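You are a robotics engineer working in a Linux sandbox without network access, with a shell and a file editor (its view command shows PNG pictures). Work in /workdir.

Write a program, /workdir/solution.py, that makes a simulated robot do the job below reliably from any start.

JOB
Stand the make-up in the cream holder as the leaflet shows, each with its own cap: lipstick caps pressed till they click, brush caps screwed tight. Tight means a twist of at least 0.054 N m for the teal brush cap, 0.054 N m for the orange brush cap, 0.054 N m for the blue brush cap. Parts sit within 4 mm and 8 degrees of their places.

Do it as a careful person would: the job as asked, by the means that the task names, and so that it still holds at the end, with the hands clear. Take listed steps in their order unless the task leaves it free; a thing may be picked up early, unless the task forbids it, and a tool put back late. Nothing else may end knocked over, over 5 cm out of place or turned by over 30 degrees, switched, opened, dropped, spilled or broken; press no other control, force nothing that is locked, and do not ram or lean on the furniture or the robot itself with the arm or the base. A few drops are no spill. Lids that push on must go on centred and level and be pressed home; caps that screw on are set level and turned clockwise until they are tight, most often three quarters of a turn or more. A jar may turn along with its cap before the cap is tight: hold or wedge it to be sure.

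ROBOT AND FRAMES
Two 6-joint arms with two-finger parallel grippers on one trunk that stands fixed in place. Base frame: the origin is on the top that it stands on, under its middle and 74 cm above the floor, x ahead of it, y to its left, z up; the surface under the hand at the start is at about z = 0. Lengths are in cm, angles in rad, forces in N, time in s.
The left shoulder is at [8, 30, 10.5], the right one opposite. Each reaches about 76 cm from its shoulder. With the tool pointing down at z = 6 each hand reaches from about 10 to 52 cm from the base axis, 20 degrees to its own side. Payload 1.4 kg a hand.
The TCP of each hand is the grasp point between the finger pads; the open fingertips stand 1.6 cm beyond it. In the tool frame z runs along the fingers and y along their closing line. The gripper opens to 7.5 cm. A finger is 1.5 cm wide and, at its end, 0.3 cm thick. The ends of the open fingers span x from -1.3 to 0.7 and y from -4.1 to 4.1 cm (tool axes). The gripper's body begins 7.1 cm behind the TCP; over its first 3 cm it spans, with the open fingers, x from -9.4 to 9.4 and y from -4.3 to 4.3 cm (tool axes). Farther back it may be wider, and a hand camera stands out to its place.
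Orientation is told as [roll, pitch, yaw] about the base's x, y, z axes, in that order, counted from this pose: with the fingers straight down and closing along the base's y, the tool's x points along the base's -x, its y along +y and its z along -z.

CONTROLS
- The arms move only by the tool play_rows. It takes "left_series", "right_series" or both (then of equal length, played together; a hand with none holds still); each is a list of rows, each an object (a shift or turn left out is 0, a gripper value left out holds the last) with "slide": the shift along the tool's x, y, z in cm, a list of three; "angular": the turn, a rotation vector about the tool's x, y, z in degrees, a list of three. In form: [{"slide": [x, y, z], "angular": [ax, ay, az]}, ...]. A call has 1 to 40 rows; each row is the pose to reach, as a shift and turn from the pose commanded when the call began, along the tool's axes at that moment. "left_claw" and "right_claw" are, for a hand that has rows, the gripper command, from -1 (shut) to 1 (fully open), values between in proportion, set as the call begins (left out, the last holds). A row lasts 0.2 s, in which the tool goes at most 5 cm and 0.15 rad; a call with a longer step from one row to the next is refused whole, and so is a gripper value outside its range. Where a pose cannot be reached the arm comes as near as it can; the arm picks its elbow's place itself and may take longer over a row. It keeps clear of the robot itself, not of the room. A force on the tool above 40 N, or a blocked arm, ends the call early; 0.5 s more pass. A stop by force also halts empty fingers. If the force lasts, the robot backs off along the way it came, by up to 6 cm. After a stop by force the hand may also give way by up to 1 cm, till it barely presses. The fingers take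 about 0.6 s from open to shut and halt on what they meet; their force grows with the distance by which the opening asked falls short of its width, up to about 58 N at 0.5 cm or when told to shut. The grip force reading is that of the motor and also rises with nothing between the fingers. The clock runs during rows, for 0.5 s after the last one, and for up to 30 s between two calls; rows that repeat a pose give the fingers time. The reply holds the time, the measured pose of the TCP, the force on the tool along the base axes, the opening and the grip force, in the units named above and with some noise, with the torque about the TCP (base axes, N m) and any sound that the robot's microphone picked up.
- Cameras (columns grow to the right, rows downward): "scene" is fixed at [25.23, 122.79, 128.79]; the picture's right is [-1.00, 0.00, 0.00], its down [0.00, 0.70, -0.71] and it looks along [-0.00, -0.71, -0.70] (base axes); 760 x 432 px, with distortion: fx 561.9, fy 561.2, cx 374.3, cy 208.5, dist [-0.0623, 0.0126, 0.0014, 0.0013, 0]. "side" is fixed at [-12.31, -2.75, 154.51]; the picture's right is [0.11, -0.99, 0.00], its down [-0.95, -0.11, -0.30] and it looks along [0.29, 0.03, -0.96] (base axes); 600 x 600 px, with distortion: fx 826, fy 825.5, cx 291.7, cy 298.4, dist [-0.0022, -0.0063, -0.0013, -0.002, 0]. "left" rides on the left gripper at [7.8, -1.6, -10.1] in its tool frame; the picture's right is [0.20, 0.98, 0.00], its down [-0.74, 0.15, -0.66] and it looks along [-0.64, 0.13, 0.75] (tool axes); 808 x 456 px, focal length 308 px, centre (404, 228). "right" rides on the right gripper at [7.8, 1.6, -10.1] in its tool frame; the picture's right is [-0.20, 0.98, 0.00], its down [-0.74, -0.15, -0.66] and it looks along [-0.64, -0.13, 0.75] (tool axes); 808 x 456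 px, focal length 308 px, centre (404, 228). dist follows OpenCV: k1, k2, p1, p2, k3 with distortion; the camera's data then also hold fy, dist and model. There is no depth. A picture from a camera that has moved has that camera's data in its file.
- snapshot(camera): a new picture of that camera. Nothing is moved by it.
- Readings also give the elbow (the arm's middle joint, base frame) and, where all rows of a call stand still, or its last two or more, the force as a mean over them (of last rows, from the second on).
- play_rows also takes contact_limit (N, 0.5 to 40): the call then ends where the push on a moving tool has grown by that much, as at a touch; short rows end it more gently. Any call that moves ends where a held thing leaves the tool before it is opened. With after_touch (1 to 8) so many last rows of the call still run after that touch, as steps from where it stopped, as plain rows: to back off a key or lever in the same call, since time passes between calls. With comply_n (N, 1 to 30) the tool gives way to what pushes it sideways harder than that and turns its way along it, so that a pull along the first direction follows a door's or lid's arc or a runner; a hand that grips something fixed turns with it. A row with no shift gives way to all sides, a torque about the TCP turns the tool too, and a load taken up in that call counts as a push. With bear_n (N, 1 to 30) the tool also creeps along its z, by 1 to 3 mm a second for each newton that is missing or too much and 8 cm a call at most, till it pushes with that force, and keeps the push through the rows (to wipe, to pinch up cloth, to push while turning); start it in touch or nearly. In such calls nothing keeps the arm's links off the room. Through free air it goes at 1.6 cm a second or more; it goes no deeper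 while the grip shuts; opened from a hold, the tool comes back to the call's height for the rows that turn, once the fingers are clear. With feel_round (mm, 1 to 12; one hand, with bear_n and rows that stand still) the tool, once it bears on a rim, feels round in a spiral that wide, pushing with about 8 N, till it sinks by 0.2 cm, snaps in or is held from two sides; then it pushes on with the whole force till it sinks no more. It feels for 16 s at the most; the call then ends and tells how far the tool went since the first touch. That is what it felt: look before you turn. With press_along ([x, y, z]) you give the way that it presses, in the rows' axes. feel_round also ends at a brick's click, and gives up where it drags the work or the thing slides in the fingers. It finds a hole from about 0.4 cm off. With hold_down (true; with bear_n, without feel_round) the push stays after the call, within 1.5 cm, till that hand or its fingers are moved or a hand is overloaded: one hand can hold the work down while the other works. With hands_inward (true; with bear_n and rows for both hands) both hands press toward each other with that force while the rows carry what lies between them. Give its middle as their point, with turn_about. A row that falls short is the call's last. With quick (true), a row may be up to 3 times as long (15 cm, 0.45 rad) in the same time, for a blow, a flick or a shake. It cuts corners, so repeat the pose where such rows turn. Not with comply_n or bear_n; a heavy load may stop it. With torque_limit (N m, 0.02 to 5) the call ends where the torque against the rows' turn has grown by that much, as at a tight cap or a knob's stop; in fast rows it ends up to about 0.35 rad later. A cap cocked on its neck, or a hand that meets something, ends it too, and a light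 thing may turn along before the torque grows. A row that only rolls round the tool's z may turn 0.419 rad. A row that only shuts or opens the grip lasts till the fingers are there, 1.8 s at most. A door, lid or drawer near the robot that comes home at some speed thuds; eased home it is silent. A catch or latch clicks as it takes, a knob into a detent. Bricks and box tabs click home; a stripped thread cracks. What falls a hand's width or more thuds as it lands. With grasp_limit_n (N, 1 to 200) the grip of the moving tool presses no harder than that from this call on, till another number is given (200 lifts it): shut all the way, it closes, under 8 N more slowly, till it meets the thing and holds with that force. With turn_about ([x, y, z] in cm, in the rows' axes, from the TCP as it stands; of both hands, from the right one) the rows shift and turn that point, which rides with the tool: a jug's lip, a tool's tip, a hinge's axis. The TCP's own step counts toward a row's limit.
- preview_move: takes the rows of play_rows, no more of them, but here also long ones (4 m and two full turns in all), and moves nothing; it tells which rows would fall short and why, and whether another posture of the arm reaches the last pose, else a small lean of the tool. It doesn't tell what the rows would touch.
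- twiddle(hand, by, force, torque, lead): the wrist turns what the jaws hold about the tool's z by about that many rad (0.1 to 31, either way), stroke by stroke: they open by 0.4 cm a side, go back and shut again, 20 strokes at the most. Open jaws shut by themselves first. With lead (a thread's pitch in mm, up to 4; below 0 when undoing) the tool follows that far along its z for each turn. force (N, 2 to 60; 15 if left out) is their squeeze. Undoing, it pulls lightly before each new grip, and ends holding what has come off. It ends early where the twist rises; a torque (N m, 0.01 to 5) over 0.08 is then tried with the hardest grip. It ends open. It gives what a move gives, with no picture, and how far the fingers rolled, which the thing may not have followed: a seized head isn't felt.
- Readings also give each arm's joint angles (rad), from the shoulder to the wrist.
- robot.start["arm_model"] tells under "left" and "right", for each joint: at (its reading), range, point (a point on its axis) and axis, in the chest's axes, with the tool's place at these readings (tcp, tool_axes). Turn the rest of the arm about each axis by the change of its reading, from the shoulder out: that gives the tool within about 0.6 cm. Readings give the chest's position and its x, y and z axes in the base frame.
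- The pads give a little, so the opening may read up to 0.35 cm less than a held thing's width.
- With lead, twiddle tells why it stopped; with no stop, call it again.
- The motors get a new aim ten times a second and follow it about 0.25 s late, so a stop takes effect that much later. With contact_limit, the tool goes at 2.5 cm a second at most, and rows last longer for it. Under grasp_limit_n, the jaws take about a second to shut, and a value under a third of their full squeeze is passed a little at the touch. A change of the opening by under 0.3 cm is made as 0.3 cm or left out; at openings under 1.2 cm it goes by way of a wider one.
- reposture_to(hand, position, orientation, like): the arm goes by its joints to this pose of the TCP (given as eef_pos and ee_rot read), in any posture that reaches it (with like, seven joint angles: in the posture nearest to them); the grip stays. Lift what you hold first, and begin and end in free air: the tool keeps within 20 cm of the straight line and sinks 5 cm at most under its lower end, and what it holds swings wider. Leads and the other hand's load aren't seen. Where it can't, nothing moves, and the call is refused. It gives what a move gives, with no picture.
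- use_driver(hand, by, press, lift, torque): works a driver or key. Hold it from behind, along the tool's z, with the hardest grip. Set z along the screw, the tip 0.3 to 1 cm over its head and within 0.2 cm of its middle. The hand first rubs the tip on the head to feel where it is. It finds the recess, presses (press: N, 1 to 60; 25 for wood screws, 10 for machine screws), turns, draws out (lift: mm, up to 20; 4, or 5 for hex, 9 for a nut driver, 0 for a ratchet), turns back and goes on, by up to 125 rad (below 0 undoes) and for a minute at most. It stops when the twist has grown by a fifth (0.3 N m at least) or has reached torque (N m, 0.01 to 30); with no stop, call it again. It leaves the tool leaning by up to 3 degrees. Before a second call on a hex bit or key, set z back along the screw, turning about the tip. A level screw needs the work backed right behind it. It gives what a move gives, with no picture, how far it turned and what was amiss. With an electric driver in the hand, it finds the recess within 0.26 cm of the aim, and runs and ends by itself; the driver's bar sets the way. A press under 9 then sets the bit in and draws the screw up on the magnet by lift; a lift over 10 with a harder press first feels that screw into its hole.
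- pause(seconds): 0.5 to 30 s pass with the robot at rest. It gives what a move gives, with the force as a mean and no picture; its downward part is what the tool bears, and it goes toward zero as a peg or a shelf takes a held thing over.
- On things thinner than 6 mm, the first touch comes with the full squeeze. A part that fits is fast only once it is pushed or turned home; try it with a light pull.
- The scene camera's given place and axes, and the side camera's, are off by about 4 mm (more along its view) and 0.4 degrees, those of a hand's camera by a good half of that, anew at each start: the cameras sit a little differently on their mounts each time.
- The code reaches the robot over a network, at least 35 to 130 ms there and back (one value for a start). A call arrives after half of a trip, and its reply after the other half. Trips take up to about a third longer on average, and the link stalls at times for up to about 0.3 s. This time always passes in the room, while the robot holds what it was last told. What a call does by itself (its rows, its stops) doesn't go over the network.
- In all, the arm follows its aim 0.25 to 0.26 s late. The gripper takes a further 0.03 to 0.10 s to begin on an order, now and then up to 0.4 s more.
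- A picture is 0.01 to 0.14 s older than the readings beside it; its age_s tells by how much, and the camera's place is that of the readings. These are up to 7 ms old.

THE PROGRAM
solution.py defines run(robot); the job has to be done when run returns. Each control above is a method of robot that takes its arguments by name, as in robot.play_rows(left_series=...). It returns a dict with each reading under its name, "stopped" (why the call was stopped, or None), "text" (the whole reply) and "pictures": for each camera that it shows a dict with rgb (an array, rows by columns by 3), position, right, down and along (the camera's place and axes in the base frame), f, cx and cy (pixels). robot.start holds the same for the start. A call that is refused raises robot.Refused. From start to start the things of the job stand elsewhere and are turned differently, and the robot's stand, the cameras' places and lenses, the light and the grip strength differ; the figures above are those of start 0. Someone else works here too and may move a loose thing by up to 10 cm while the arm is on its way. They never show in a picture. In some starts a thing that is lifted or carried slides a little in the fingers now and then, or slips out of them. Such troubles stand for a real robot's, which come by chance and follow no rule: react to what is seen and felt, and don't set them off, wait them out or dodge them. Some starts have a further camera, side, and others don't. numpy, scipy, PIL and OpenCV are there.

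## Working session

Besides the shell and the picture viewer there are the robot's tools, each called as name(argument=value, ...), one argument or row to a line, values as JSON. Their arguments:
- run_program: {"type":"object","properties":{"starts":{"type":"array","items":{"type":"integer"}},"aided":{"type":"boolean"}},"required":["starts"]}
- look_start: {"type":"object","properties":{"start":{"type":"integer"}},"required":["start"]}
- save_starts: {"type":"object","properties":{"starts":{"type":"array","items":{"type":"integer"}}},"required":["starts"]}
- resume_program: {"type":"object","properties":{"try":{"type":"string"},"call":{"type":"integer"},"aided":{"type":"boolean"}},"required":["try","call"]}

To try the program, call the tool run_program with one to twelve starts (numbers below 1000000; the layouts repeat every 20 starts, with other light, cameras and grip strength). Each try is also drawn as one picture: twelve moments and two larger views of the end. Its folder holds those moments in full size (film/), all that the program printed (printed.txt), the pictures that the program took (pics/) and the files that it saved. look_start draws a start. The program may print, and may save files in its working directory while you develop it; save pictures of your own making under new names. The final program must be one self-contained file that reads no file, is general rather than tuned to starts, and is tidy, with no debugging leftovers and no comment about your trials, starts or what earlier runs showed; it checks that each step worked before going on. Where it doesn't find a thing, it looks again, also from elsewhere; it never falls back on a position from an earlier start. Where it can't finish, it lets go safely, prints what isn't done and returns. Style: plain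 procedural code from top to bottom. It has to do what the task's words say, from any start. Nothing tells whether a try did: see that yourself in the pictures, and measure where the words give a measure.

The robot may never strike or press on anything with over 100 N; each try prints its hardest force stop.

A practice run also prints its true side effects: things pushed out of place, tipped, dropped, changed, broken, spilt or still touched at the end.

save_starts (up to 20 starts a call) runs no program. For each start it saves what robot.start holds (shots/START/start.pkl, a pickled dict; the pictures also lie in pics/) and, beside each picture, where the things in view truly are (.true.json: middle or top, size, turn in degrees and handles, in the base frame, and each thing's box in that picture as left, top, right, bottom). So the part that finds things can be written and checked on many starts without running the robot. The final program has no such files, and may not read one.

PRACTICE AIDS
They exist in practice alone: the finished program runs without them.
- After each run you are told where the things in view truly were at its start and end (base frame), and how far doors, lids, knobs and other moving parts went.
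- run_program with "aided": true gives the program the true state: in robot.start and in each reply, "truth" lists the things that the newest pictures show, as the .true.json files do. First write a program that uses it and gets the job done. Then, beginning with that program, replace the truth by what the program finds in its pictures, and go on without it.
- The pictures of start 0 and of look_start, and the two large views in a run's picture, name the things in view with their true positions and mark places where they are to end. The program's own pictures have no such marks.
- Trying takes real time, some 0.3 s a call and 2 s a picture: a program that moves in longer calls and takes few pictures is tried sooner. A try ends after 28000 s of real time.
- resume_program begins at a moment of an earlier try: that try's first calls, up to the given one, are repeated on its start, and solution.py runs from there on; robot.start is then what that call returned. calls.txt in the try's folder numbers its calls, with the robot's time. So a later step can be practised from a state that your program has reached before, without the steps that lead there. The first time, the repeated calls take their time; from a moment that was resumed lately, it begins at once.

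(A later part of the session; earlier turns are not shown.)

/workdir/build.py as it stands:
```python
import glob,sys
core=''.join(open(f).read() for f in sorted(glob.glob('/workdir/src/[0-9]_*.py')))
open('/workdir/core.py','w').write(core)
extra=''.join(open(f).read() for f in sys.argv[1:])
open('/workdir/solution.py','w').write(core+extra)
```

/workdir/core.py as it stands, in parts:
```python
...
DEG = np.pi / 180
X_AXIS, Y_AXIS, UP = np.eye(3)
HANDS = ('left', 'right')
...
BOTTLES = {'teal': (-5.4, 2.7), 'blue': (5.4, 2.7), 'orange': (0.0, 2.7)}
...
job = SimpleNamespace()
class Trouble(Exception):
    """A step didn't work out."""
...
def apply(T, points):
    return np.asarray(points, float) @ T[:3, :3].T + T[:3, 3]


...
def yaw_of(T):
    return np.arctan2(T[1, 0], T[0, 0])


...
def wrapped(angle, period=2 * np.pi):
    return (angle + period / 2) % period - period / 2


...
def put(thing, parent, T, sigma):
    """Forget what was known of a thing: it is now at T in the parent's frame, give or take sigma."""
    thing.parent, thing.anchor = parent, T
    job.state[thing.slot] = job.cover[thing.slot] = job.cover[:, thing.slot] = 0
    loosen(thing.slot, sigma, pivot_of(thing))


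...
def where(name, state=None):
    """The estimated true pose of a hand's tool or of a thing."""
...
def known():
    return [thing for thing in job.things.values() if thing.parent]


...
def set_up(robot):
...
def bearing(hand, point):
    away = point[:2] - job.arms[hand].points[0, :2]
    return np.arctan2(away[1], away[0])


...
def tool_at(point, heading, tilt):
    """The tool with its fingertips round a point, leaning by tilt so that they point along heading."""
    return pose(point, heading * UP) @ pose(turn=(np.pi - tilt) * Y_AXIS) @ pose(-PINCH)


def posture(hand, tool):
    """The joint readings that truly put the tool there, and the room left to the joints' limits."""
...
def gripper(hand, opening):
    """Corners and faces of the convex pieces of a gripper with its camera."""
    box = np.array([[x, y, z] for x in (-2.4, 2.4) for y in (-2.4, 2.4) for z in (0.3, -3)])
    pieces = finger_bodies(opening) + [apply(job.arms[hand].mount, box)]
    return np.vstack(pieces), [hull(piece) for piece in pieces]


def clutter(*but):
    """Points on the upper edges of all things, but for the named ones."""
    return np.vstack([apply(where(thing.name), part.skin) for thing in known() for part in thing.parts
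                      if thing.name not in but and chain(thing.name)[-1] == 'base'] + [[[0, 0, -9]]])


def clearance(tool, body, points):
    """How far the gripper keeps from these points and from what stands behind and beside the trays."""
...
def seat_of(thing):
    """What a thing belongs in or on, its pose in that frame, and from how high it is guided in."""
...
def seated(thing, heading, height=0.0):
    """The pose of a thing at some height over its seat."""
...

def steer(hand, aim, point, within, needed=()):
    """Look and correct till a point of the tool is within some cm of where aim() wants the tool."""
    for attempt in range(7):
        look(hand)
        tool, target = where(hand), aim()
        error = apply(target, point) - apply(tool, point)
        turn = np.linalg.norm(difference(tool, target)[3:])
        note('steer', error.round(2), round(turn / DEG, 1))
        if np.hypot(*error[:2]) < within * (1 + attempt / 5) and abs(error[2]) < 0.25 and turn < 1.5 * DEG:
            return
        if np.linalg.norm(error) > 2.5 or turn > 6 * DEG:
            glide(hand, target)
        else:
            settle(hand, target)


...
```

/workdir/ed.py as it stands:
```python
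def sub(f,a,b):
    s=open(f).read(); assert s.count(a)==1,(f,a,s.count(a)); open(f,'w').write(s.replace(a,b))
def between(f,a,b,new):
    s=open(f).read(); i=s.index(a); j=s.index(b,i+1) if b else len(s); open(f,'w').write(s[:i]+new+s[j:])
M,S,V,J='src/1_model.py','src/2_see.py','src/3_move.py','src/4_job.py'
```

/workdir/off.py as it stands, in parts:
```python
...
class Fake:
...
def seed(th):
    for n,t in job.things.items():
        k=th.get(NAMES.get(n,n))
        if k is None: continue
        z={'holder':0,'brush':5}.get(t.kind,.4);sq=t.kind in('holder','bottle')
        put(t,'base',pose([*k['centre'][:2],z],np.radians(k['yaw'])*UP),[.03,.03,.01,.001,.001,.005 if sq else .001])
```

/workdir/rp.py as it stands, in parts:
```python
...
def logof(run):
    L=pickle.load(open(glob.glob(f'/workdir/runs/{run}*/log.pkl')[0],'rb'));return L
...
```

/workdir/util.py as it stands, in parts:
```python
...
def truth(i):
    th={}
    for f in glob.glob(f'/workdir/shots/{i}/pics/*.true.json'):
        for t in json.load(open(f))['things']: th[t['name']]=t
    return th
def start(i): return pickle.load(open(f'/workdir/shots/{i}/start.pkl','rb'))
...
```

```bash
cd /workdir && grep -v "look [lr]" runs/012_start4/notes.txt | grep -v steer | sed -n '/grasp teal brush/,$p' | sed -e 's/cream make-u \[[^]]*\]/H/; s/nail va \[[^]]*\]//; s/ t0//g; s/F\[/F[/; s/brush c //; s/, /,/g' | cut -c1-200 | head -150
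```

```text
[168] grasp teal brush cap [0.1 1.8 8. ]
[179] grip 1.79 21.0
[180] regrip 1.0 [-0.06  0.    0.1 ]
[182] in hand [-0.06 -0.    0.09] [-0.   0.4  0. ]
[194] lowered 1.8 [0.05 0.02 1.85] lean 0.8 F[1.4,0.3,0.3] M[-0.02,-0.02,-0.01] w1.79 g21.3
[196] lowered 0.35 [-0.03  0.    0.23] lean 0.9 F[1.4,2.0,0.7] M[-0.02,0.02,0.0] w1.79 g21.0
[198] lowered -0.8 [-0.02 -0.03 -0.03] lean 0.8 F[1.4,2.3,4.4] M[-0.09,0.05,-0.01] w1.79 g20.7
[205] open at [ 0.01 -0.04 -0.05] lean 1.2 H y-73.0 | teal  y-164.0 | teal [33.1,3.4,5.7] y140.0
[208] turn 0 0 F[1.8,1.3,4.5] M[-0.02,0.05,0.0] w1.79 g19.5 102.8 H y-73.0 | teal  y-164.0 t1 | teal [33.1,3.4,5.7] y140.0 t1
[210] turn 0 1 F[-1.2,-2.5,1.5] M[0.0,-0.01,0.03] w1.79 g19.8 87.1 H y-73.0 | teal  y-166.0 | teal [33.1,3.4,5.7] y124.0
[212] turn 0 2 F[0.6,-0.5,2.9] M[-0.04,0.01,0.02] w1.79 g19.4 71.0 H y-73.0 | teal  y-166.0 | teal [33.1,3.4,5.7] y108.0
[214] turn 0 3 F[-1.4,-1.9,3.1] M[-0.04,-0.08,-0.01] w1.79 g19.3 54.5 H y-73.0 | teal  y-166.0 | teal [33.1,3.4,5.7] y92.0 t1
[216] turn 0 4 F[1.5,0.1,6.2] M[-0.09,0.01,0.02] w1.79 g19.8 38.7 H y-73.0 | teal  y-166.0 | teal [33.1,3.4,5.7] y76.0
[218] turn 0 5 F[-0.4,-0.5,7.0] M[-0.1,-0.05,0.04] w1.79 g19.6 22.7 H y-73.0 | teal  y-166.0 t1 | teal [33.1,3.4,5.7] y60.0 t1
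[220] turn 0 6 F[0.9,0.5,8.9] M[-0.15,-0.05,0.04] w1.79 g19.4 6.8 H y-73.0 | teal  y-166.0 t1 | teal [33.1,3.4,5.7] y44.0 t1
[221] at [ 0.03 -0.03 -0.09] lean 1.4
[228] open at [ 0.07 -0.12 -0.09] lean 4.0 H y-73.0 | teal  y-165.0 | teal [33.1,3.4,5.7] y44.0
[231] turn 1 0 F[-1.0,-1.8,1.5] M[-0.09,0.01,-0.01] w1.76 g19.1 102.4 H y-73.0 | teal  y-164.0 t1 | teal [33.1,3.4,5.7] y45.0 t1
[233] turn 1 1 F[1.8,1.3,2.3] M[-0.01,0.0,0.01] w1.76 g19.3 87.5 H y-73.0 | teal  y-165.0 | teal [33.1,3.4,5.7] y30.0
[235] turn 1 2 F[-0.5,-2.2,1.1] M[-0.04,-0.01,0.05] w1.76 g18.7 70.2 H y-73.0 | teal  y-165.0 t1 | teal [33.1,3.4,5.7] y13.0 t1
[237] turn 1 3 F[0.3,1.1,4.9] M[-0.12,-0.12,0.03] w1.76 g19.6 54.5 H y-73.0 | teal  y-165.0 t1 | teal [33.1,3.4,5.7] y-3.0 t1
[239] turn 1 4 F[0.9,2.3,6.5] M[-0.1,-0.13,0.05] w1.76 g20.2 38.9 H y-73.0 | teal  y-165.0 t1 | teal [33.1,3.4,5.6] y-19.0 t1
[241] turn 1 5 F[-0.8,-1.4,5.8] M[-0.06,-0.14,0.03] w1.76 g19.5 22.2 H y-73.0 | teal  y-165.0 t1 | teal [33.1,3.4,5.6] y-35.0 t1
[243] turn 1 6 F[0.9,0.0,6.8] M[-0.11,-0.01,0.01] w1.76 g20.1 7.0 H y-73.0 | teal  y-165.0 t1 | teal [33.1,3.4,5.6] y-51.0 t1
[244] at [-0.16 -0.12 -0.13] lean 4.4
[253] open at [-0.05 -0.27 -0.14] lean 5.8 H y-73.0 | teal  y-165.0 | teal [33.1,3.4,5.6] y-51.0
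[256] turn 2 0 F[0.7,0.9,2.4] M[-0.06,0.07,-0.03] w1.74 g19.0 102.9 H y-73.0 | teal  y-165.0 | teal [33.0,3.4,5.6] y-50.0 t1
[258] turn 2 1 F[0.4,-1.2,2.0] M[0.06,0.06,0.02] w1.74 g19.6 87.0 H y-73.0 | teal  y-166.0 t1 | teal [33.0,3.4,5.6] y-66.0 t1
[260] turn 2 2 F[0.4,2.1,4.9] M[-0.02,0.09,0.0] w1.74 g18.6 70.6 H y-73.0 | teal  y-166.0 t1 | teal [33.0,3.4,5.6] y-82.0 t1
[262] turn 2 3 F[-0.4,-0.8,3.5] M[-0.01,0.07,0.02] w1.74 g19.1 54.9 H y-73.0 | teal  y-166.0 | teal [33.0,3.4,5.6] y-98.0 t1
[264] turn 2 4 F[1.1,1.3,6.8] M[-0.11,0.1,0.05] w1.74 g18.9 38.5 H y-73.0 | teal  y-166.0 | teal [33.1,3.4,5.5] y-115.0
[266] turn 2 5 F[0.0,0.1,7.1] M[-0.1,0.07,0.06] w1.74 g18.7 22.6 H y-73.0 | teal  y-166.0 | teal [33.1,3.4,5.5] y-130.0
[268] turn 2 6 F[1.7,1.3,7.1] M[-0.1,0.01,0.04] w1.74 g19.0 6.5 H y-73.0 | teal  y-166.0 | teal [33.1,3.4,5.5] y-147.0 t1
[269] at [-0.25  0.02 -0.18] lean 6.1
[276] open at [ 0.28 -0.33 -0.01] lean 6.5 H y-73.0 | teal  y-163.0 | teal [33.0,3.4,5.5] y-145.0
[279] turn 3 0 F[-3.8,-2.8,0.3] M[0.02,-0.05,0.0] w1.76 g17.9 102.9 H y-73.0 | teal  y-163.0 t1 | teal [33.1,3.5,5.5] y-145.0 t1
[281] turn 3 1 F[0.1,1.7,1.5] M[-0.05,-0.07,0.04] w1.76 g17.9 87.4 H y-73.0 | teal  y-164.0 | teal [33.0,3.4,5.5] y-160.0
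[283] turn 3 2 F[-1.2,-1.0,2.2] M[0.01,-0.05,-0.01] w1.76 g17.9 70.7 H y-73.0 | teal  y-164.0 t1 | teal [33.1,3.4,5.5] y-176.0 t1
[285] turn 3 3 F[0.5,1.5,4.9] M[-0.07,-0.05,0.04] w1.76 g17.9 54.9 H y-73.0 | teal  y-164.0 t1 | teal [33.1,3.4,5.5] y168.0 t1
[287] turn 3 4 F[-0.8,-0.2,2.6] M[-0.01,-0.03,0.03] w1.76 g18.0 38.6 H y-73.0 | teal  y-164.0 t1 | teal [33.1,3.4,5.5] y152.0 t1
[289] turn 3 5 F[1.4,2.8,5.6] M[-0.07,-0.03,0.03] w1.76 g17.9 22.8 H y-73.0 | teal  y-164.0 t2 | teal [33.1,3.3,5.5] y136.0 t2
[291] turn 3 6 F[1.4,1.2,6.0] M[-0.03,0.06,0.01] w1.76 g18.2 6.9 H y-73.0 | teal  y-165.0 t2 | teal [33.1,3.3,5.5] y120.0 t2
[292] at [-0.36 -0.3  -0.13] lean 6.8
[299] open at [ 0.01 -0.12 -0.22] lean 2.7 H y-73.0 | teal  y-163.0 | teal [33.0,3.5,5.4] y123.0
[302] turn 4 0 F[1.0,2.2,4.1] M[-0.07,0.05,0.03] w1.76 g19.6 102.9 H y-73.0 | teal  y-164.0 | teal [33.0,3.4,5.4] y123.0
[304] turn 4 1 F[0.9,3.7,3.3] M[-0.06,0.06,0.05] w1.76 g19.4 87.0 H y-73.0 | teal  y-165.0 t1 | teal [33.0,3.4,5.4] y107.0 t1
[306] turn 4 2 F[-0.2,-0.3,3.9] M[0.01,0.08,0.05] w1.76 g19.6 70.5 H y-73.0 | teal  y-165.0 t1 | teal [33.0,3.4,5.4] y90.0 t1
[308] turn 4 3 F[1.9,0.1,5.6] M[-0.07,0.1,0.03] w1.76 g19.2 54.5 H y-73.0 | teal  y-165.0 t1 | teal [33.0,3.4,5.4] y74.0 t1
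[310] turn 4 4 F[2.2,2.4,7.2] M[-0.06,0.12,0.04] w1.76 g19.6 38.7 H y-73.0 | teal  y-165.0 | teal [33.1,3.4,5.4] y59.0
[312] turn 4 5 F[1.1,0.1,7.4] M[0.02,0.08,0.02] w1.76 g19.7 22.6 H y-73.0 | teal  y-165.0 | teal [33.1,3.4,5.4] y42.0
[314] turn 4 6 F[0.4,0.1,7.6] M[-0.01,0.05,0.03] w1.76 g20.2 6.9 H y-73.0 | teal  y-165.0 | teal [33.1,3.4,5.3] y27.0
[315] at [-0.09  0.1  -0.38] lean 3.3
[324] open at [ 0.12 -0.12 -0.4 ] lean 3.6 H y-73.0 | teal  y-165.0 | teal [33.1,3.4,5.3] y27.0
[327] turn 5 0 F[1.3,2.0,3.9] M[-0.07,0.05,0.0] w1.74 g19.6 102.5 H y-73.0 | teal  y-165.0 t1 | teal [33.1,3.4,5.4] y27.0 t1
[329] turn 5 1 F[0.8,1.1,4.7] M[-0.02,0.07,0.02] w1.74 g20.1 86.7 H y-73.0 | teal  y-165.0 t1 | teal [33.0,3.4,5.4] y11.0 t1
[331] turn 5 2 F[-2.9,-3.2,1.7] M[-0.02,0.04,0.0] w1.74 g19.2 70.5 H y-73.0 | teal  y-165.0 t1 | teal [33.0,3.4,5.3] y-5.0 t1
[333] turn 5 3 F[1.6,1.2,5.4] M[0.03,0.13,0.07] w1.74 g19.8 54.4 H y-73.0 | teal  y-166.0 | teal [33.1,3.4,5.3] y-21.0
[335] turn 5 4 F[0.6,-0.2,7.1] M[0.04,0.2,0.08] w1.74 g19.8 38.9 H y-73.0 | teal  y-166.0 | teal [33.1,3.4,5.3] y-36.0
[337] turn 5 5 F[0.4,0.7,7.8] M[-0.06,0.04,0.17] w1.74 g18.4 23.0 H y-73.0 | teal  y-166.0 | teal [33.1,3.4,5.3] y-42.0
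[339] turn 5 6 F[2.6,1.4,9.1] M[-0.01,0.01,0.22] w1.74 g19.1 6.5 H y-73.0 | teal  y-166.0 | teal [33.1,3.4,5.3] y-42.0
[340] at [-0.07  0.18 -0.47] lean 4.0
[347] open at [ 0.21 -0.25 -0.34] lean 5.6 H y-73.0 | teal  y-166.0 | teal [33.1,3.4,5.3] y-42.0
[350] turn 6 0 F[0.1,1.2,3.7] M[-0.02,0.11,-0.04] w1.74 g17.5 102.7 H y-73.0 | teal  y-165.0 | teal [33.0,3.4,5.3] y-42.0 t1
[352] turn 6 1 F[-2.2,-4.4,0.8] M[-0.02,0.07,0.33] w1.74 g17.5 88.7 H y-73.0 | teal  y-166.0 | teal [33.1,3.4,5.3] y-43.0
[354] turn 6 2 F[-0.3,-0.6,3.7] M[-0.05,-0.05,0.26] w1.74 g17.6 70.5 H y-73.0 | teal  y-166.0 | teal [33.1,3.4,5.3] y-42.0
[356] turn 6 3 F[-1.5,-1.2,3.0] M[-0.02,-0.03,0.23] w1.74 g17.3 54.6 H y-74.0 | teal  y-166.0 | teal [33.1,3.4,5.3] y-43.0
[358] turn 6 4 F[3.8,2.3,6.0] M[0.04,0.02,0.24] w1.73 g17.1 38.4 H y-74.0 | teal  y-166.0 | teal [33.1,3.4,5.3] y-42.0
[360] turn 6 5 F[1.0,1.0,4.4] M[-0.01,-0.08,0.14] w1.73 g17.0 22.4 H y-74.0 | teal  y-166.0 | teal [33.1,3.4,5.3] y-42.0
[362] turn 6 6 F[1.1,0.9,4.4] M[0.03,0.0,0.16] w1.74 g17.2 6.3 H y-74.0 | teal  y-166.0 | teal [33.1,3.4,5.3] y-42.0
[363] at [-0.29 -0.1  -0.42] lean 6.5
[372] open at [ 0.34 -0.47  0.07] lean 10.1 H y-74.0 | teal  y-164.0 | teal [33.0,3.5,5.3] y-40.0
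[375] turn 7 0 F[0.1,3.0,3.9] M[-0.01,-0.01,0.0] w1.76 g20.5 102.6 H y-74.0 | teal  y-163.0 | teal [33.0,3.5,5.3] y-40.0
[377] turn 7 1 F[1.6,1.9,2.6] M[-0.11,0.03,0.31] w1.78 g20.8 88.9 H y-74.0 | teal  y-166.0 | teal [33.1,3.4,5.3] y-43.0
[379] turn 7 2 F[0.2,1.6,4.8] M[-0.05,-0.02,0.29] w1.78 g20.9 70.7 H y-74.0 | teal  y-166.0 | teal [33.1,3.4,5.3] y-43.0
[381] turn 7 3 F[-0.3,0.0,2.7] M[0.0,-0.04,0.26] w1.76 g20.5 54.3 H y-74.0 | teal  y-166.0 | teal [33.1,3.4,5.3] y-43.0
[383] turn 7 4 F[1.5,0.8,7.2] M[-0.02,-0.06,0.26] w1.76 g20.5 38.0 H y-74.0 | teal  y-166.0 | teal [33.1,3.4,5.3] y-43.0
[385] turn 7 5 F[0.2,2.3,8.0] M[-0.05,-0.08,0.22] w1.76 g20.6 23.0 H y-74.0 | teal  y-166.0 | teal [33.1,3.4,5.3] y-43.0
[387] turn 7 6 F[-2.1,-1.5,4.4] M[-0.02,-0.11,0.25] w1.76 g20.6 6.3 H y-74.0 | teal  y-166.0 | teal [33.1,3.4,5.3] y-42.0 t1
[388] at [-0.54 -0.03 -0.12] lean 11.3
[388] release at [-0.54 -0.03 -0.12] 11.3
[392] seated [ 0.05  0.   -0.5 ] [ 0.6  0.4 -0.1]
[393] grasp blue brush cap [ 0.  11.6  4. ]
[404] grip 1.81 17.8
[405] regrip 0.9615384615384616 [ 0.06 -0.02  0.11]
[407] in hand [ 0.06 -0.02  0.11] [-0.5 -0.3  0. ]
[417] lowered 1.94 [ 0.07 -0.04  2.04] lean 1.3 F[0.6,-0.8,0.5] M[-0.01,0.0,0.03] w1.81 g17.4
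[419] lowered 0.54 [0.03 0.1  0.51] lean 1.2 F[2.3,1.4,1.4] M[0.03,-0.02,0.0] w1.81 g17.5
[421] lowered -0.8 [ 0.05  0.01 -0.02] lean 1.0 F[0.1,1.3,3.8] M[-0.02,0.08,0.05] w1.81 g17.5
[428] open at [ 0.06 -0.02 -0.01] lean 1.4 H y-74.0 | blue  y-163.0 | blue [36.2,-7.0,5.7] y117.0 | blue make-up [33.4,19.0,0.7] y-89.0
[432] turn 0 F[-1.9,-2.3,2.2] M[-0.01,-0.02,0.03] w1.81 g18.4 -6.5 H y-74.0 | blue  y-166.0 | blue [36.1,-7.0,5.7] y21.0 | blue make-up [33.4,19.0,0.7] y-89.0
[433] at [-0.07 -0.01 -0.1 ] lean 1.7
[442] open at [-0.08 -0.01 -0.2 ] lean 2.7 H y-74.0 | blue  y-166.0 | blue [36.1,-6.9,5.7] y21.0 | blue make-up [33.4,19.0,0.7] y-89.0
[446] turn 1 F[1.0,0.2,5.0] M[-0.08,0.02,0.02] w1.78 g18.5 -6.0 H y-74.0 | blue  y-166.0 | blue [36.1,-7.0,5.6] y-74.0 | blue make-up [33.4,19.0,0.7] y-89.0
[447] at [ 0.06  0.05 -0.25] lean 1.5
[454] open at [ 0.06  0.06 -0.17] lean 0.7 H y-74.0 | blue  y-166.0 | blue [36.1,-6.9,5.6] y-74.0 | blue make-up [33.4,19.0,0.7] y-89.0
[458] turn 2 F[-1.4,0.2,1.5] M[-0.02,0.0,0.05] w1.79 g20.3 -6.0 H y-74.0 | blue  y-166.0 t1 | blue [36.1,-7.0,5.5] y-168.0 t1 | blue make-up [33.4,19.0,0.7] y-89.0
[459] at [ 0.1  -0.07 -0.24] lean 2.4
[466] open at [ 0.09 -0.07 -0.29] lean 2.4 H y-74.0 | blue  y-166.0 | blue [36.1,-6.9,5.5] y-168.0 | blue make-up [33.4,19.0,0.7] y-89.0
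[470] turn 3 F[-0.4,0.5,1.6] M[0.04,-0.01,0.04] w1.78 g19.3 -6.5 H y-74.0 | blue  y-166.0 | blue [36.1,-6.9,5.4] y96.0 | blue make-up [33.4,19.0,0.7] y-89.0
[471] at [-0.09 -0.04 -0.4 ] lean 3.4
[480] open at [-0.1  -0.05 -0.44] lean 3.4 H y-74.0 | blue  y-166.0 | blue [36.1,-6.9,5.4] y96.0 | blue make-up [33.4,19.0,0.7] y-89.0
[484] turn 4 F[1.7,0.4,4.3] M[-0.07,0.02,0.03] w1.78 g19.2 -6.4 H y-74.0 | blue  y-166.0 | blue [36.1,-7.0,5.4] y2.0 t1 | blue make-up [33.4,19.0,0.7] y-89.0
[485] at [-0.01  0.12 -0.44] lean 1.9
[492] open at [-0.    0.11 -0.44] lean 1.9 H y-74.0 | blue  y-166.0 | blue [36.1,-6.9,5.3] y2.0 | blue make-up [33.4,19.0,0.7] y-89.0
[495] REPLY play_rows stopped in row 22 (right hand): the torque grew by the amount asked; the commanded pose is now the measured one ['stopped in row 22 (right hand): the torque grew by the amount as
[496] turn 5 F[0.2,0.5,0.4] M[-0.05,0.04,0.01] w1.74 g19.1 28.2 H y-74.0 | blue  y-166.0 | blue [36.1,-7.0,5.3] y-59.0 | blue make-up [33.4,19.0,0.7] y-89.0
[497] at [ 0.09  0.06 -0.48] lean 1.7
[504] open at [ 0.08  0.06 -0.49] lean 1.5 H y-74.0 | blue  y-166.0 | blue [36.1,-7.0,5.3] y-59.0 | blue make-up [33.4,19.0,0.7] y-89.0
[507] REPLY play_rows stopped in row 3 (right hand): the torque grew by the amount asked; the commanded pose is now the measured one ['stopped in row 3 (right hand): the torque grew by the amount aske
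[508] turn 6 F[0.3,0.9,-0.1] M[-0.01,-0.01,0.0] w1.78 g19.2 85.6 H y-74.0 | blue  y-165.0 | blue [36.2,-7.0,5.3] y-62.0 | blue make-up [33.4,19.0,0.7] y-89.0
[509] at [ 0.1   0.13 -0.47] lean 2.1
[512] open at [ 0.06  0.14 -0.49] lean 2.0 H y-74.0 | blue  y-165.0 | blue [36.2,-7.0,5.3] y-62.0 | blue make-up [33.4,19.0,0.7] y-89.0
[515] REPLY play_rows stopped in row 3 (right hand): the torque grew by the amount asked; the commanded pose is now the measured one ['stopped in row 3 (right hand): the torque grew by the amount aske
[516] turn 7 F[-0.6,0.3,0.4] M[-0.01,0.02,0.0] w1.76 g20.7 86.0 H y-74.0 | blue  y-165.0 | blue [36.1,-7.0,5.3] y-64.0 | blue make-up [33.4,19.0,0.7] y-89.0
[517] at [ 0.07  0.09 -0.48] lean 2.4
[517] release at [ 0.07  0.09 -0.48] 2.4
[521] seated [0. 0. 0.] [0. 0. 0.]
[522] grasp red lipstick cap [ 0.2 43.8  8. ]
[531] grip 1.9 16.6
[532] regrip 0.8378378378378378 [-0.04 -0.    0.04]
[534] in hand [-0.04 -0.    0.05] [-0.1  0.2 -0. ]
[546] lowered 2.75 [ 0.06 -0.05  2.73] lean 0.7 F[-2.2,-2.0,-0.9] M[-0.03,0.04,0.02] w1.9 g16.6
[548] lowered 1.23 [0.02 0.04 1.21] lean 0.6 F[0.3,0.5,0.1] M[0.03,-0.01,-0.01] w1.9 g16.6
[550] lowered -0.29 [ 0.05 -0.17  0.02] lean 4.3 F[1.6,1.7,3.8] M[-0.03,0.04,-0.01] w1.9 g16.7
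[552] lowered -0.8 [ 0.06 -0.28  0.02] lean 0.5 F[1.6,1.3,4.9] M[-0.07,0.13,0.02] w1.9 g16.9
[552] red lipstick [27.8,1.8,4.4] y-100.0 t3 | red lipstick [27.8,1.7,6.3] y103.0 t5
[555] press 6 F[-0.5,-0.3,8.1] M[-0.06,0.11,-0.01] w1.9 g30.5 [ 0.05 -0.27  0.  ] lean 0.6 [27.85  1.72  7.94] H y-74.0 | red lipstick [27.8,1.8,4.4] y-99.0 t4 | red lipstick [27.8,1.7,6.3] y103.0 t5
[557] press 10 F[-0.6,-0.8,11.2] M[-0.16,0.18,0.01] w1.9 g30.9 [ 0.05 -0.27 -0.03] lean 0.6 [27.84  1.7   7.92] H y-74.0 | red lipstick [27.8,1.8,4.4] y-99.0 t4 | red lipstick [27.7,1.7,6.2] y103.0 t6
[559] press 14 F[-1.1,-1.8,13.5] M[-0.16,0.17,-0.02] w1.9 g30.8 [ 0.06 -0.27 -0.06] lean 0.7 [27.8   1.67  7.87] H y-74.0 | red lipstick [27.8,1.8,4.4] y-99.0 t4 | red lipstick [27.7,1.6,6.2] y103.0 t
[560] REPLY play_rows None ['heard: snap']
[561] press 18 F[-2.1,-2.3,19.0] M[-0.15,0.14,-0.02] w1.9 g30.5 [ 0.06 -0.52 -0.15] lean 6.6 [27.89  1.77  7.67] H y-74.0 | red lipstick [27.8,1.8,4.3] y-99.0 t4 | red lipstick [27.8,1.7,6.1] y103.0 t
[563] press 22 F[-1.1,-2.4,21.6] M[-0.24,0.11,0.02] w1.9 g31.1 [ 0.07 -0.57 -0.13] lean 6.4 [27.87  1.74  7.62] H y-74.0 | red lipstick [27.8,1.8,4.3] y-99.0 t4 | red lipstick [27.7,1.7,6.1] y103.0 t5
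[565] press 26 F[-3.7,-3.5,25.5] M[-0.15,0.24,-0.01] w1.9 g31.0 [-0.08 -0.35 -1.08] lean 10.6 [28.09  2.04  7.51] H y-74.0 | red lipstick [28.0,2.0,4.3] y-99.0 | red lipstick [27.9,2.0,6.1] y103.0 t1
[567] eased F[-3.1,-4.7,7.2] M[0.06,0.01,0.01] w1.9 g31.4 [-0.08 -0.42 -0.97] lean 13.9 [28.19  2.21  7.72] H y-74.0 | red lipstick [28.0,2.0,4.4] y-99.0 t2 | red lipstick [28.0,2.1,6.1] y103.0 t2
[567] release at [-0.08 -0.42 -0.97] 13.9
[571] seated [-0.08  0.03 -0.26] [1.3 6.5 0.1]
[571] H y-74.0 | red lipstick [28.0,1.9,4.4] y-99.0 | red lipstick [28.0,1.9,6.1] y103.0
[571] grasp pink lipstick cap [0.  2.2 4. ]
[578] grip 1.9 19.4
[579] regrip 0.9722222222222222 [-0.09 -0.    0.01]
[581] in hand [-0.08 -0.01  0.01] [-0.1 -0.2  0. ]
[593] lowered 2.98 [-0.03 -0.08  2.87] lean 0.5 F[1.1,0.7,0.0] M[0.02,-0.05,0.03] w1.9 g18.7
[595] lowered 1.37 [-0.03 -0.02  1.55] lean 0.4 F[0.2,0.4,0.2] M[0.0,0.02,0.01] w1.9 g19.4
[597] lowered 0.05 [ 0.01 -0.04  0.15] lean 0.2 F[1.0,0.8,1.3] M[-0.02,0.0,0.01] w1.9 g19.5
[599] lowered -0.8 [ 0.01 -0.04  0.13] lean 0.7 F[0.5,0.6,5.7] M[-0.01,0.04,0.0] w1.9 g18.7
[599] pink lipstic [29.5,-3.3,4.3] y-129.0 | pink lipstic [29.5,-3.2,6.2] y137.0
[601] REPLY play_rows None ['heard: snap']
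[602] press 24 F[-3.5,-0.5,24.7] M[-0.04,0.02,0.04] w1.9 g30.9 [ 0.01 -0.05 -0.06] lean 0.3 [29.75 -3.21  7.51] H y-74.0 | pink lipstic [29.5,-3.2,4.3] y-129.0 | pink lipstic [29.5,-3.2,6.1] y137.0
[604] eased F[-2.0,-2.5,7.5] M[0.04,-0.05,-0.01] w1.9 g30.7 [-0.01 -0.11  0.01] lean 4.8 [29.86 -3.11  7.72] H y-74.0 | pink lipstic [29.6,-3.2,4.4] y-129.0 t2 | pink lipstic [29.6,-3.1,6.1] y137.0 t2
[604] release at [-0.01 -0.11  0.01] 4.8
```

```bash
cd /workdir && python - <<'E'
from rp import *
L=logof('012')
for i in (560,601,603,495):
    n,k,o=L[i]; print(i,{a:b for a,b in o.items() if not a.startswith(('left','chest')) and a not in('text','truth')})
E
python rp.py 012 392 519 521 548 552 571
```

```text
560 {'stopped': None, 't': 772.5, 'right_eef_pos': [27.89, 1.77, 7.67], 'right_ee_rot': [-0.045, -0.262, 1.002], 'right_wrist_force': [-2.1, -2.3, 19.0], 'right_mean force': [-1.47, -1.3, 17.88], 'right_torque': [-0.15, 0.14, -0.02], 'right_gripper_width': 1.9, 'right_gripper_force': 30.5, 'right_joint angles': [0.986, 0.37, 0.0, 1.566, 0.944, 1.613, -0.014], 'right_elbow': [12.37, -20.41, 35.09], "right joints allow a turn about the tool's z of": [2.094, -2.094], 'heard': 'snap', 'pictures': {}}
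601 {'stopped': None, 't': 834.4, 'right_eef_pos': [29.75, -3.21, 7.51], 'right_ee_rot': [-0.03, -0.114, 0.878], 'right_wrist_force': [-3.5, -0.5, 24.7], 'right_mean force': [-0.57, 0.17, 21.76], 'right_torque': [-0.04, 0.02, 0.04], 'right_gripper_width': 1.9, 'right_gripper_force': 30.9, 'right_joint angles': [0.86, 0.403, 0.0, 1.522, 1.101, 1.599, -0.017], 'right_elbow': [14.09, -20.61, 34.82], "right joints allow a turn about the tool's z of": [2.094, -2.094], 'heard': 'snap', 'pictures': {}}
603 {'stopped': None, 't': 837.9, 'right_eef_pos': [29.86, -3.11, 7.72], 'right_ee_rot': [-0.028, -0.079, 0.878], 'right_wrist_force': [-2.0, -2.5, 7.5], 'right_mean force': [-2.67, -2.4, 9.04], 'right_torque': [0.04, -0.05, -0.01], 'right_gripper_width': 1.9, 'right_gripper_force': 30.7, 'right_joint angles': [0.86, 0.443, 0.0, 1.461, 1.159, 1.597, -0.019], 'right_elbow': [14.7, -19.91, 34.42], "right joints allow a turn about the tool's z of": [2.094, -2.094], 'pictures': {}}
495 {'stopped': 'stopped in row 22 (right hand): the torque grew by the amount asked; the commanded pose is now the measured one', 't': 689.2, 'right_eef_pos': [36.31, -6.92, 8.15], 'right_ee_rot': [-0.031, -0.063, 0.494], 'right_wrist_force': [0.2, 0.5, 0.4], 'right_torque': [-0.05, 0.04, 0.01], 'right_gripper_width': 1.74, 'right_gripper_force': 19.1, 'right_joint angles': [0.651, 0.553, 0.0, 1.281, 1.251, 1.611, 0.157], 'right_elbow': [18.6, -20.4, 33.01], "right joints allow a turn about the tool's z of": [1.92, -2.269], 'stopped in row 22 (right hand)': 'the torque grew by the amount asked; the commanded pose is now the measured one', 'pictures': {}}
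teal bottle: stopped in row 5 (left hand): the held thing left the tool; the commanded pos
```

View /workdir/v/a.png

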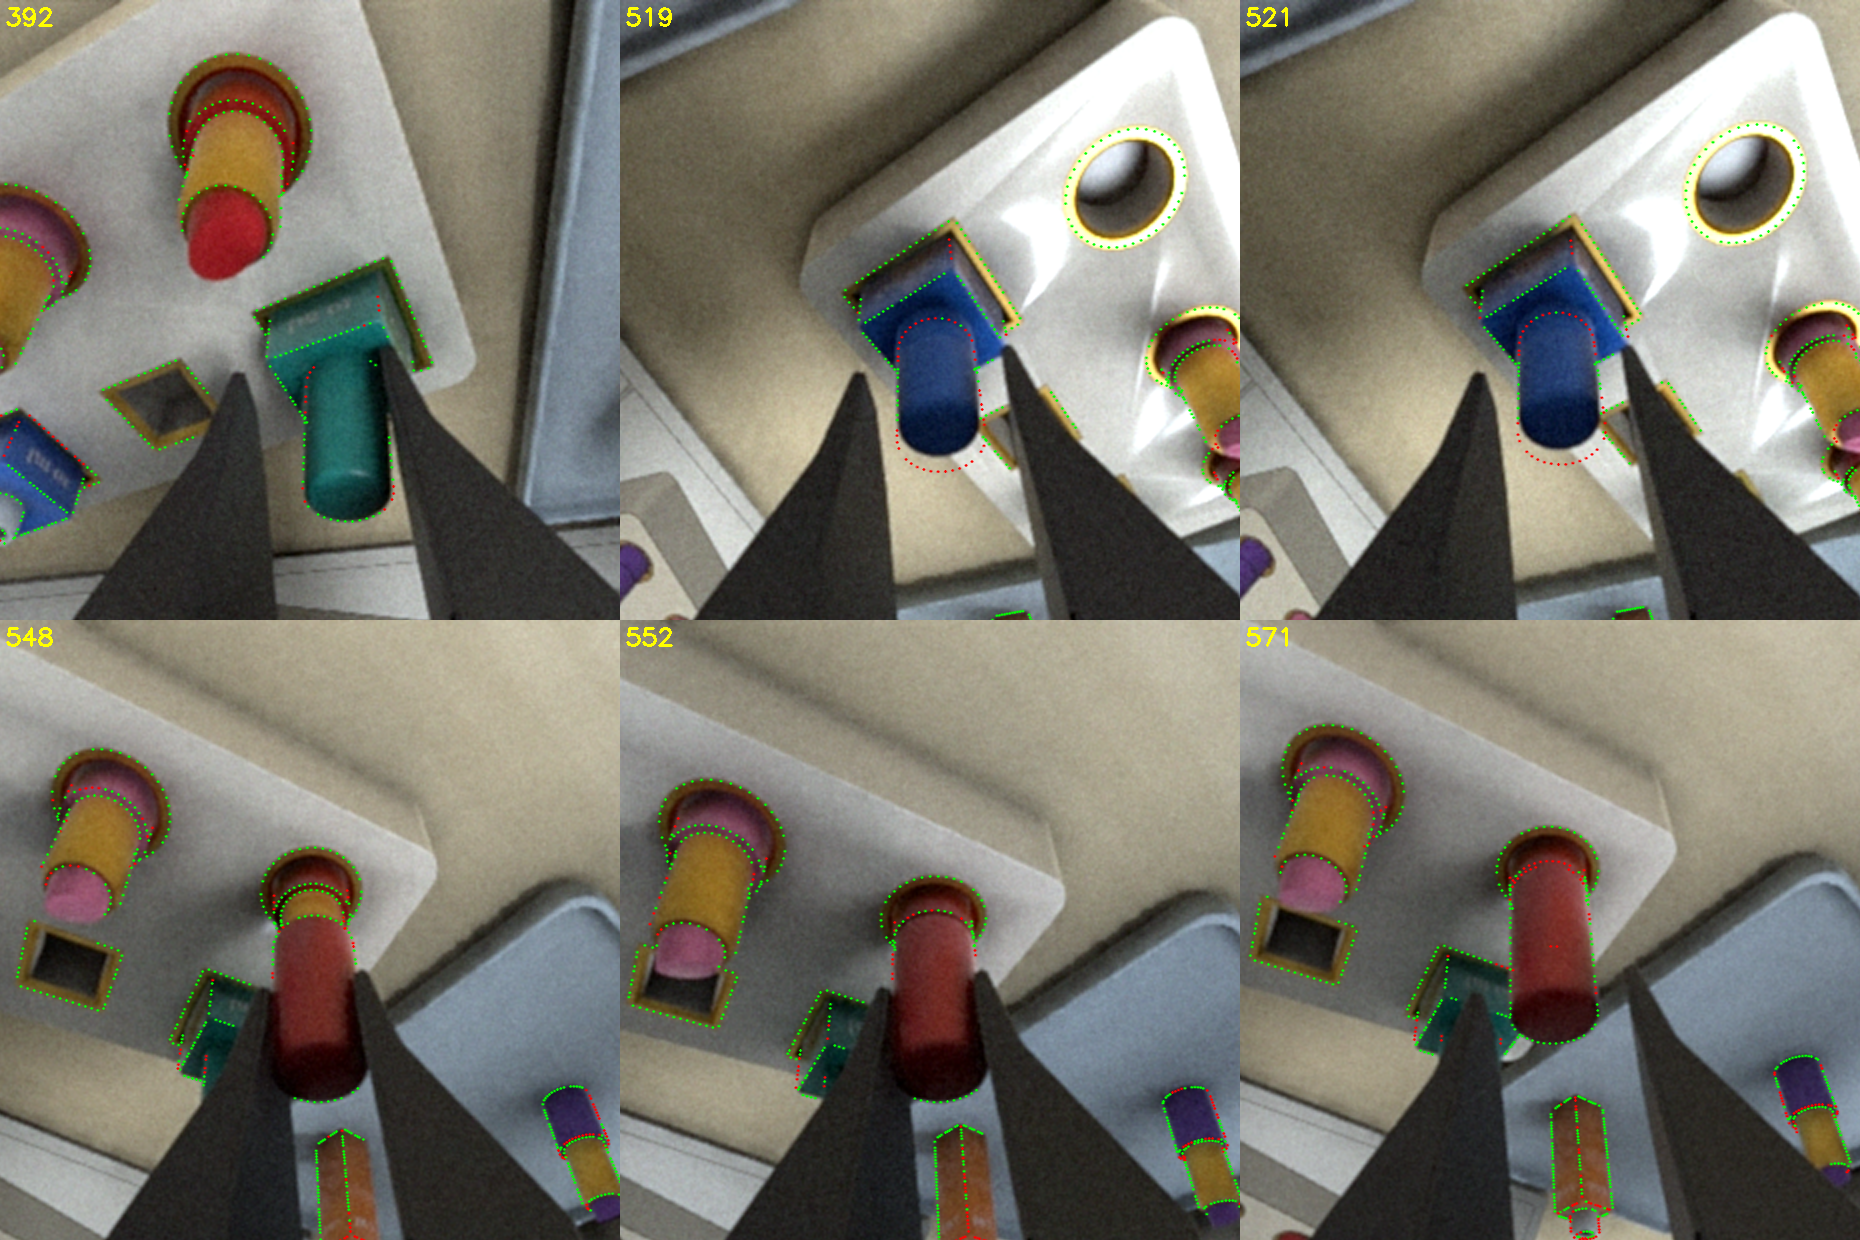

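```bash
cd /workdir && python - <<'E'
from ed import *
sub(J,"def steer(","""def best_swing(hand, cap):
    \"\"\"The tilt, and the first and last heading, of the widest clockwise stroke on a cap.\"\"\"
    point = apply(seated(cap, 0), cap.pinch * UP)
    body, points = gripper(hand, cap.width + 1.4), clutter(cap.name, seat_of(cap)[0], 'holder')
    options = []
    for tilt in np.arange(0, 41, 4) * DEG:
        run = []
        for heading in bearing(hand, point) + np.arange(100, -101, -10) * DEG:
            tool = tool_at(point, heading, tilt)
            free = posture(hand, tool)[1] > 3 * DEG and clearance(tool, body, points) > 0.5
            run = (run + [heading])[-14:] if free else []
            if run:
                turn = abs(wrapped((run[0] + heading) / 2 - bearing(hand, point)))
                options.append((run[0] - heading - 1.5 * tilt - 0.05 * turn, tilt, run[0], heading))
    if not options:
        raise Trouble('there is no room to turn it')
    return max(options)[1:]


def steer(""")
E
python build.py; cat > t20.py <<'E'
from off import *
core.note=lambda *a:None
for s in range(20):
    R=Fake(start(s));set_up(R);seed(truth(s))
    if len(known())<13: print(s,'missing',[t.name for t in job.things.values() if not t.parent])
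    P=clutter();job.far,job.wide=min(P[:,0].max()+1,47),P[:,1].max()+4
    for c in BOTTLES:
        t=job.things[c+' bottle'];put(t,'holder',seat_of(t)[1],.01)
    out=[]
    for c in BOTTLES:
        t=job.things[c+' brush cap'];put(t,*seat_of(t)[:2],.01);o=''
        for h in HANDS[::-1]:
            try: ti,a,b=best_swing(h,t);o+=f' {h[0]}:{ti/DEG:.0f}/{(a-b)/DEG:.0f}'
            except Trouble: o+=' none'
        out.append(c[:2]+o)
    print(s,where('holder')[:2,3].round(0),round(yaw_of(where('holder'))/DEG),' | '.join(out))
E
time python t20.py
```

```text
0 [38.  1.] -27 te r:8/130 l:0/130 | bl r:16/120 l:16/130 | or r:20/130 l:4/130
1 [38.  0.] -21 te r:4/130 l:0/130 | bl r:20/130 l:16/130 | or r:20/130 l:4/130
2 [41. -7.] 71 te r:0/130 l:24/120 | bl r:4/130 l:8/130 | or r:4/130 l:20/120
3 [37. -7.] 88 te r:0/130 l:24/120 | bl r:0/130 l:4/130 | or r:0/130 l:20/130
4 [32. -2.] -73 te r:4/130 l:0/130 | bl r:0/130 l:12/130 | or r:4/130 l:4/130
5 [27. -3.] 16 te r:0/130 l:0/130 | bl r:0/130 l:0/130 | or r:0/130 l:0/130
6 [35. -2.] 117 te r:0/130 l:16/130 | bl r:0/130 l:0/130 | or r:0/130 l:4/130
7 [30. -8.] 19 te r:0/130 l:0/130 | bl r:0/130 l:4/130 | or r:0/130 l:4/130
8 missing ['pink lipstick cap']
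8 [ 26. -12.] 99 te r:0/130 l:24/120 | bl r:0/130 l:0/130 | or r:0/130 l:16/130
9 [28. -3.] 54 te r:0/130 l:0/130 | bl r:0/130 l:0/130 | or r:0/130 l:0/130
10 [34. -3.] 160 te r:0/130 l:16/120 | bl r:0/130 l:0/130 | or r:0/130 l:8/130
11 [32. -8.] -162 te r:0/130 l:20/120 | bl r:0/130 l:12/130 | or r:0/130 l:20/120
12 [37. -9.] -10 te r:0/130 l:4/130 | bl r:4/130 l:32/120 | or r:0/130 l:20/120
13 [31. -5.] -161 te r:0/130 l:12/130 | bl r:0/130 l:4/130 | or r:0/130 l:12/130
14 [36. -3.] 155 te r:0/130 l:20/120 | bl r:0/130 l:0/130 | or r:0/130 l:12/130
15 [34. -2.] 141 te r:0/130 l:16/130 | bl r:0/130 l:0/130 | or r:0/130 l:8/130
16 [38.  3.] 30 te r:0/130 l:0/130 | bl r:24/120 l:0/130 | or r:16/130 l:0/130
17 [26. -6.] 156 te r:0/130 l:12/130 | bl r:0/130 l:0/130 | or r:0/130 l:4/130
18 [36. -9.] 19 te r:0/130 l:4/130 | bl r:4/130 l:16/130 | or r:0/130 l:16/130
19 [37.  8.] -107 te r:40/120 l:0/130 | bl r:8/130 l:4/130 | or r:24/120 l:4/130
real	0m31.913s
user	0m31.181s
sys	0m0.158s
```

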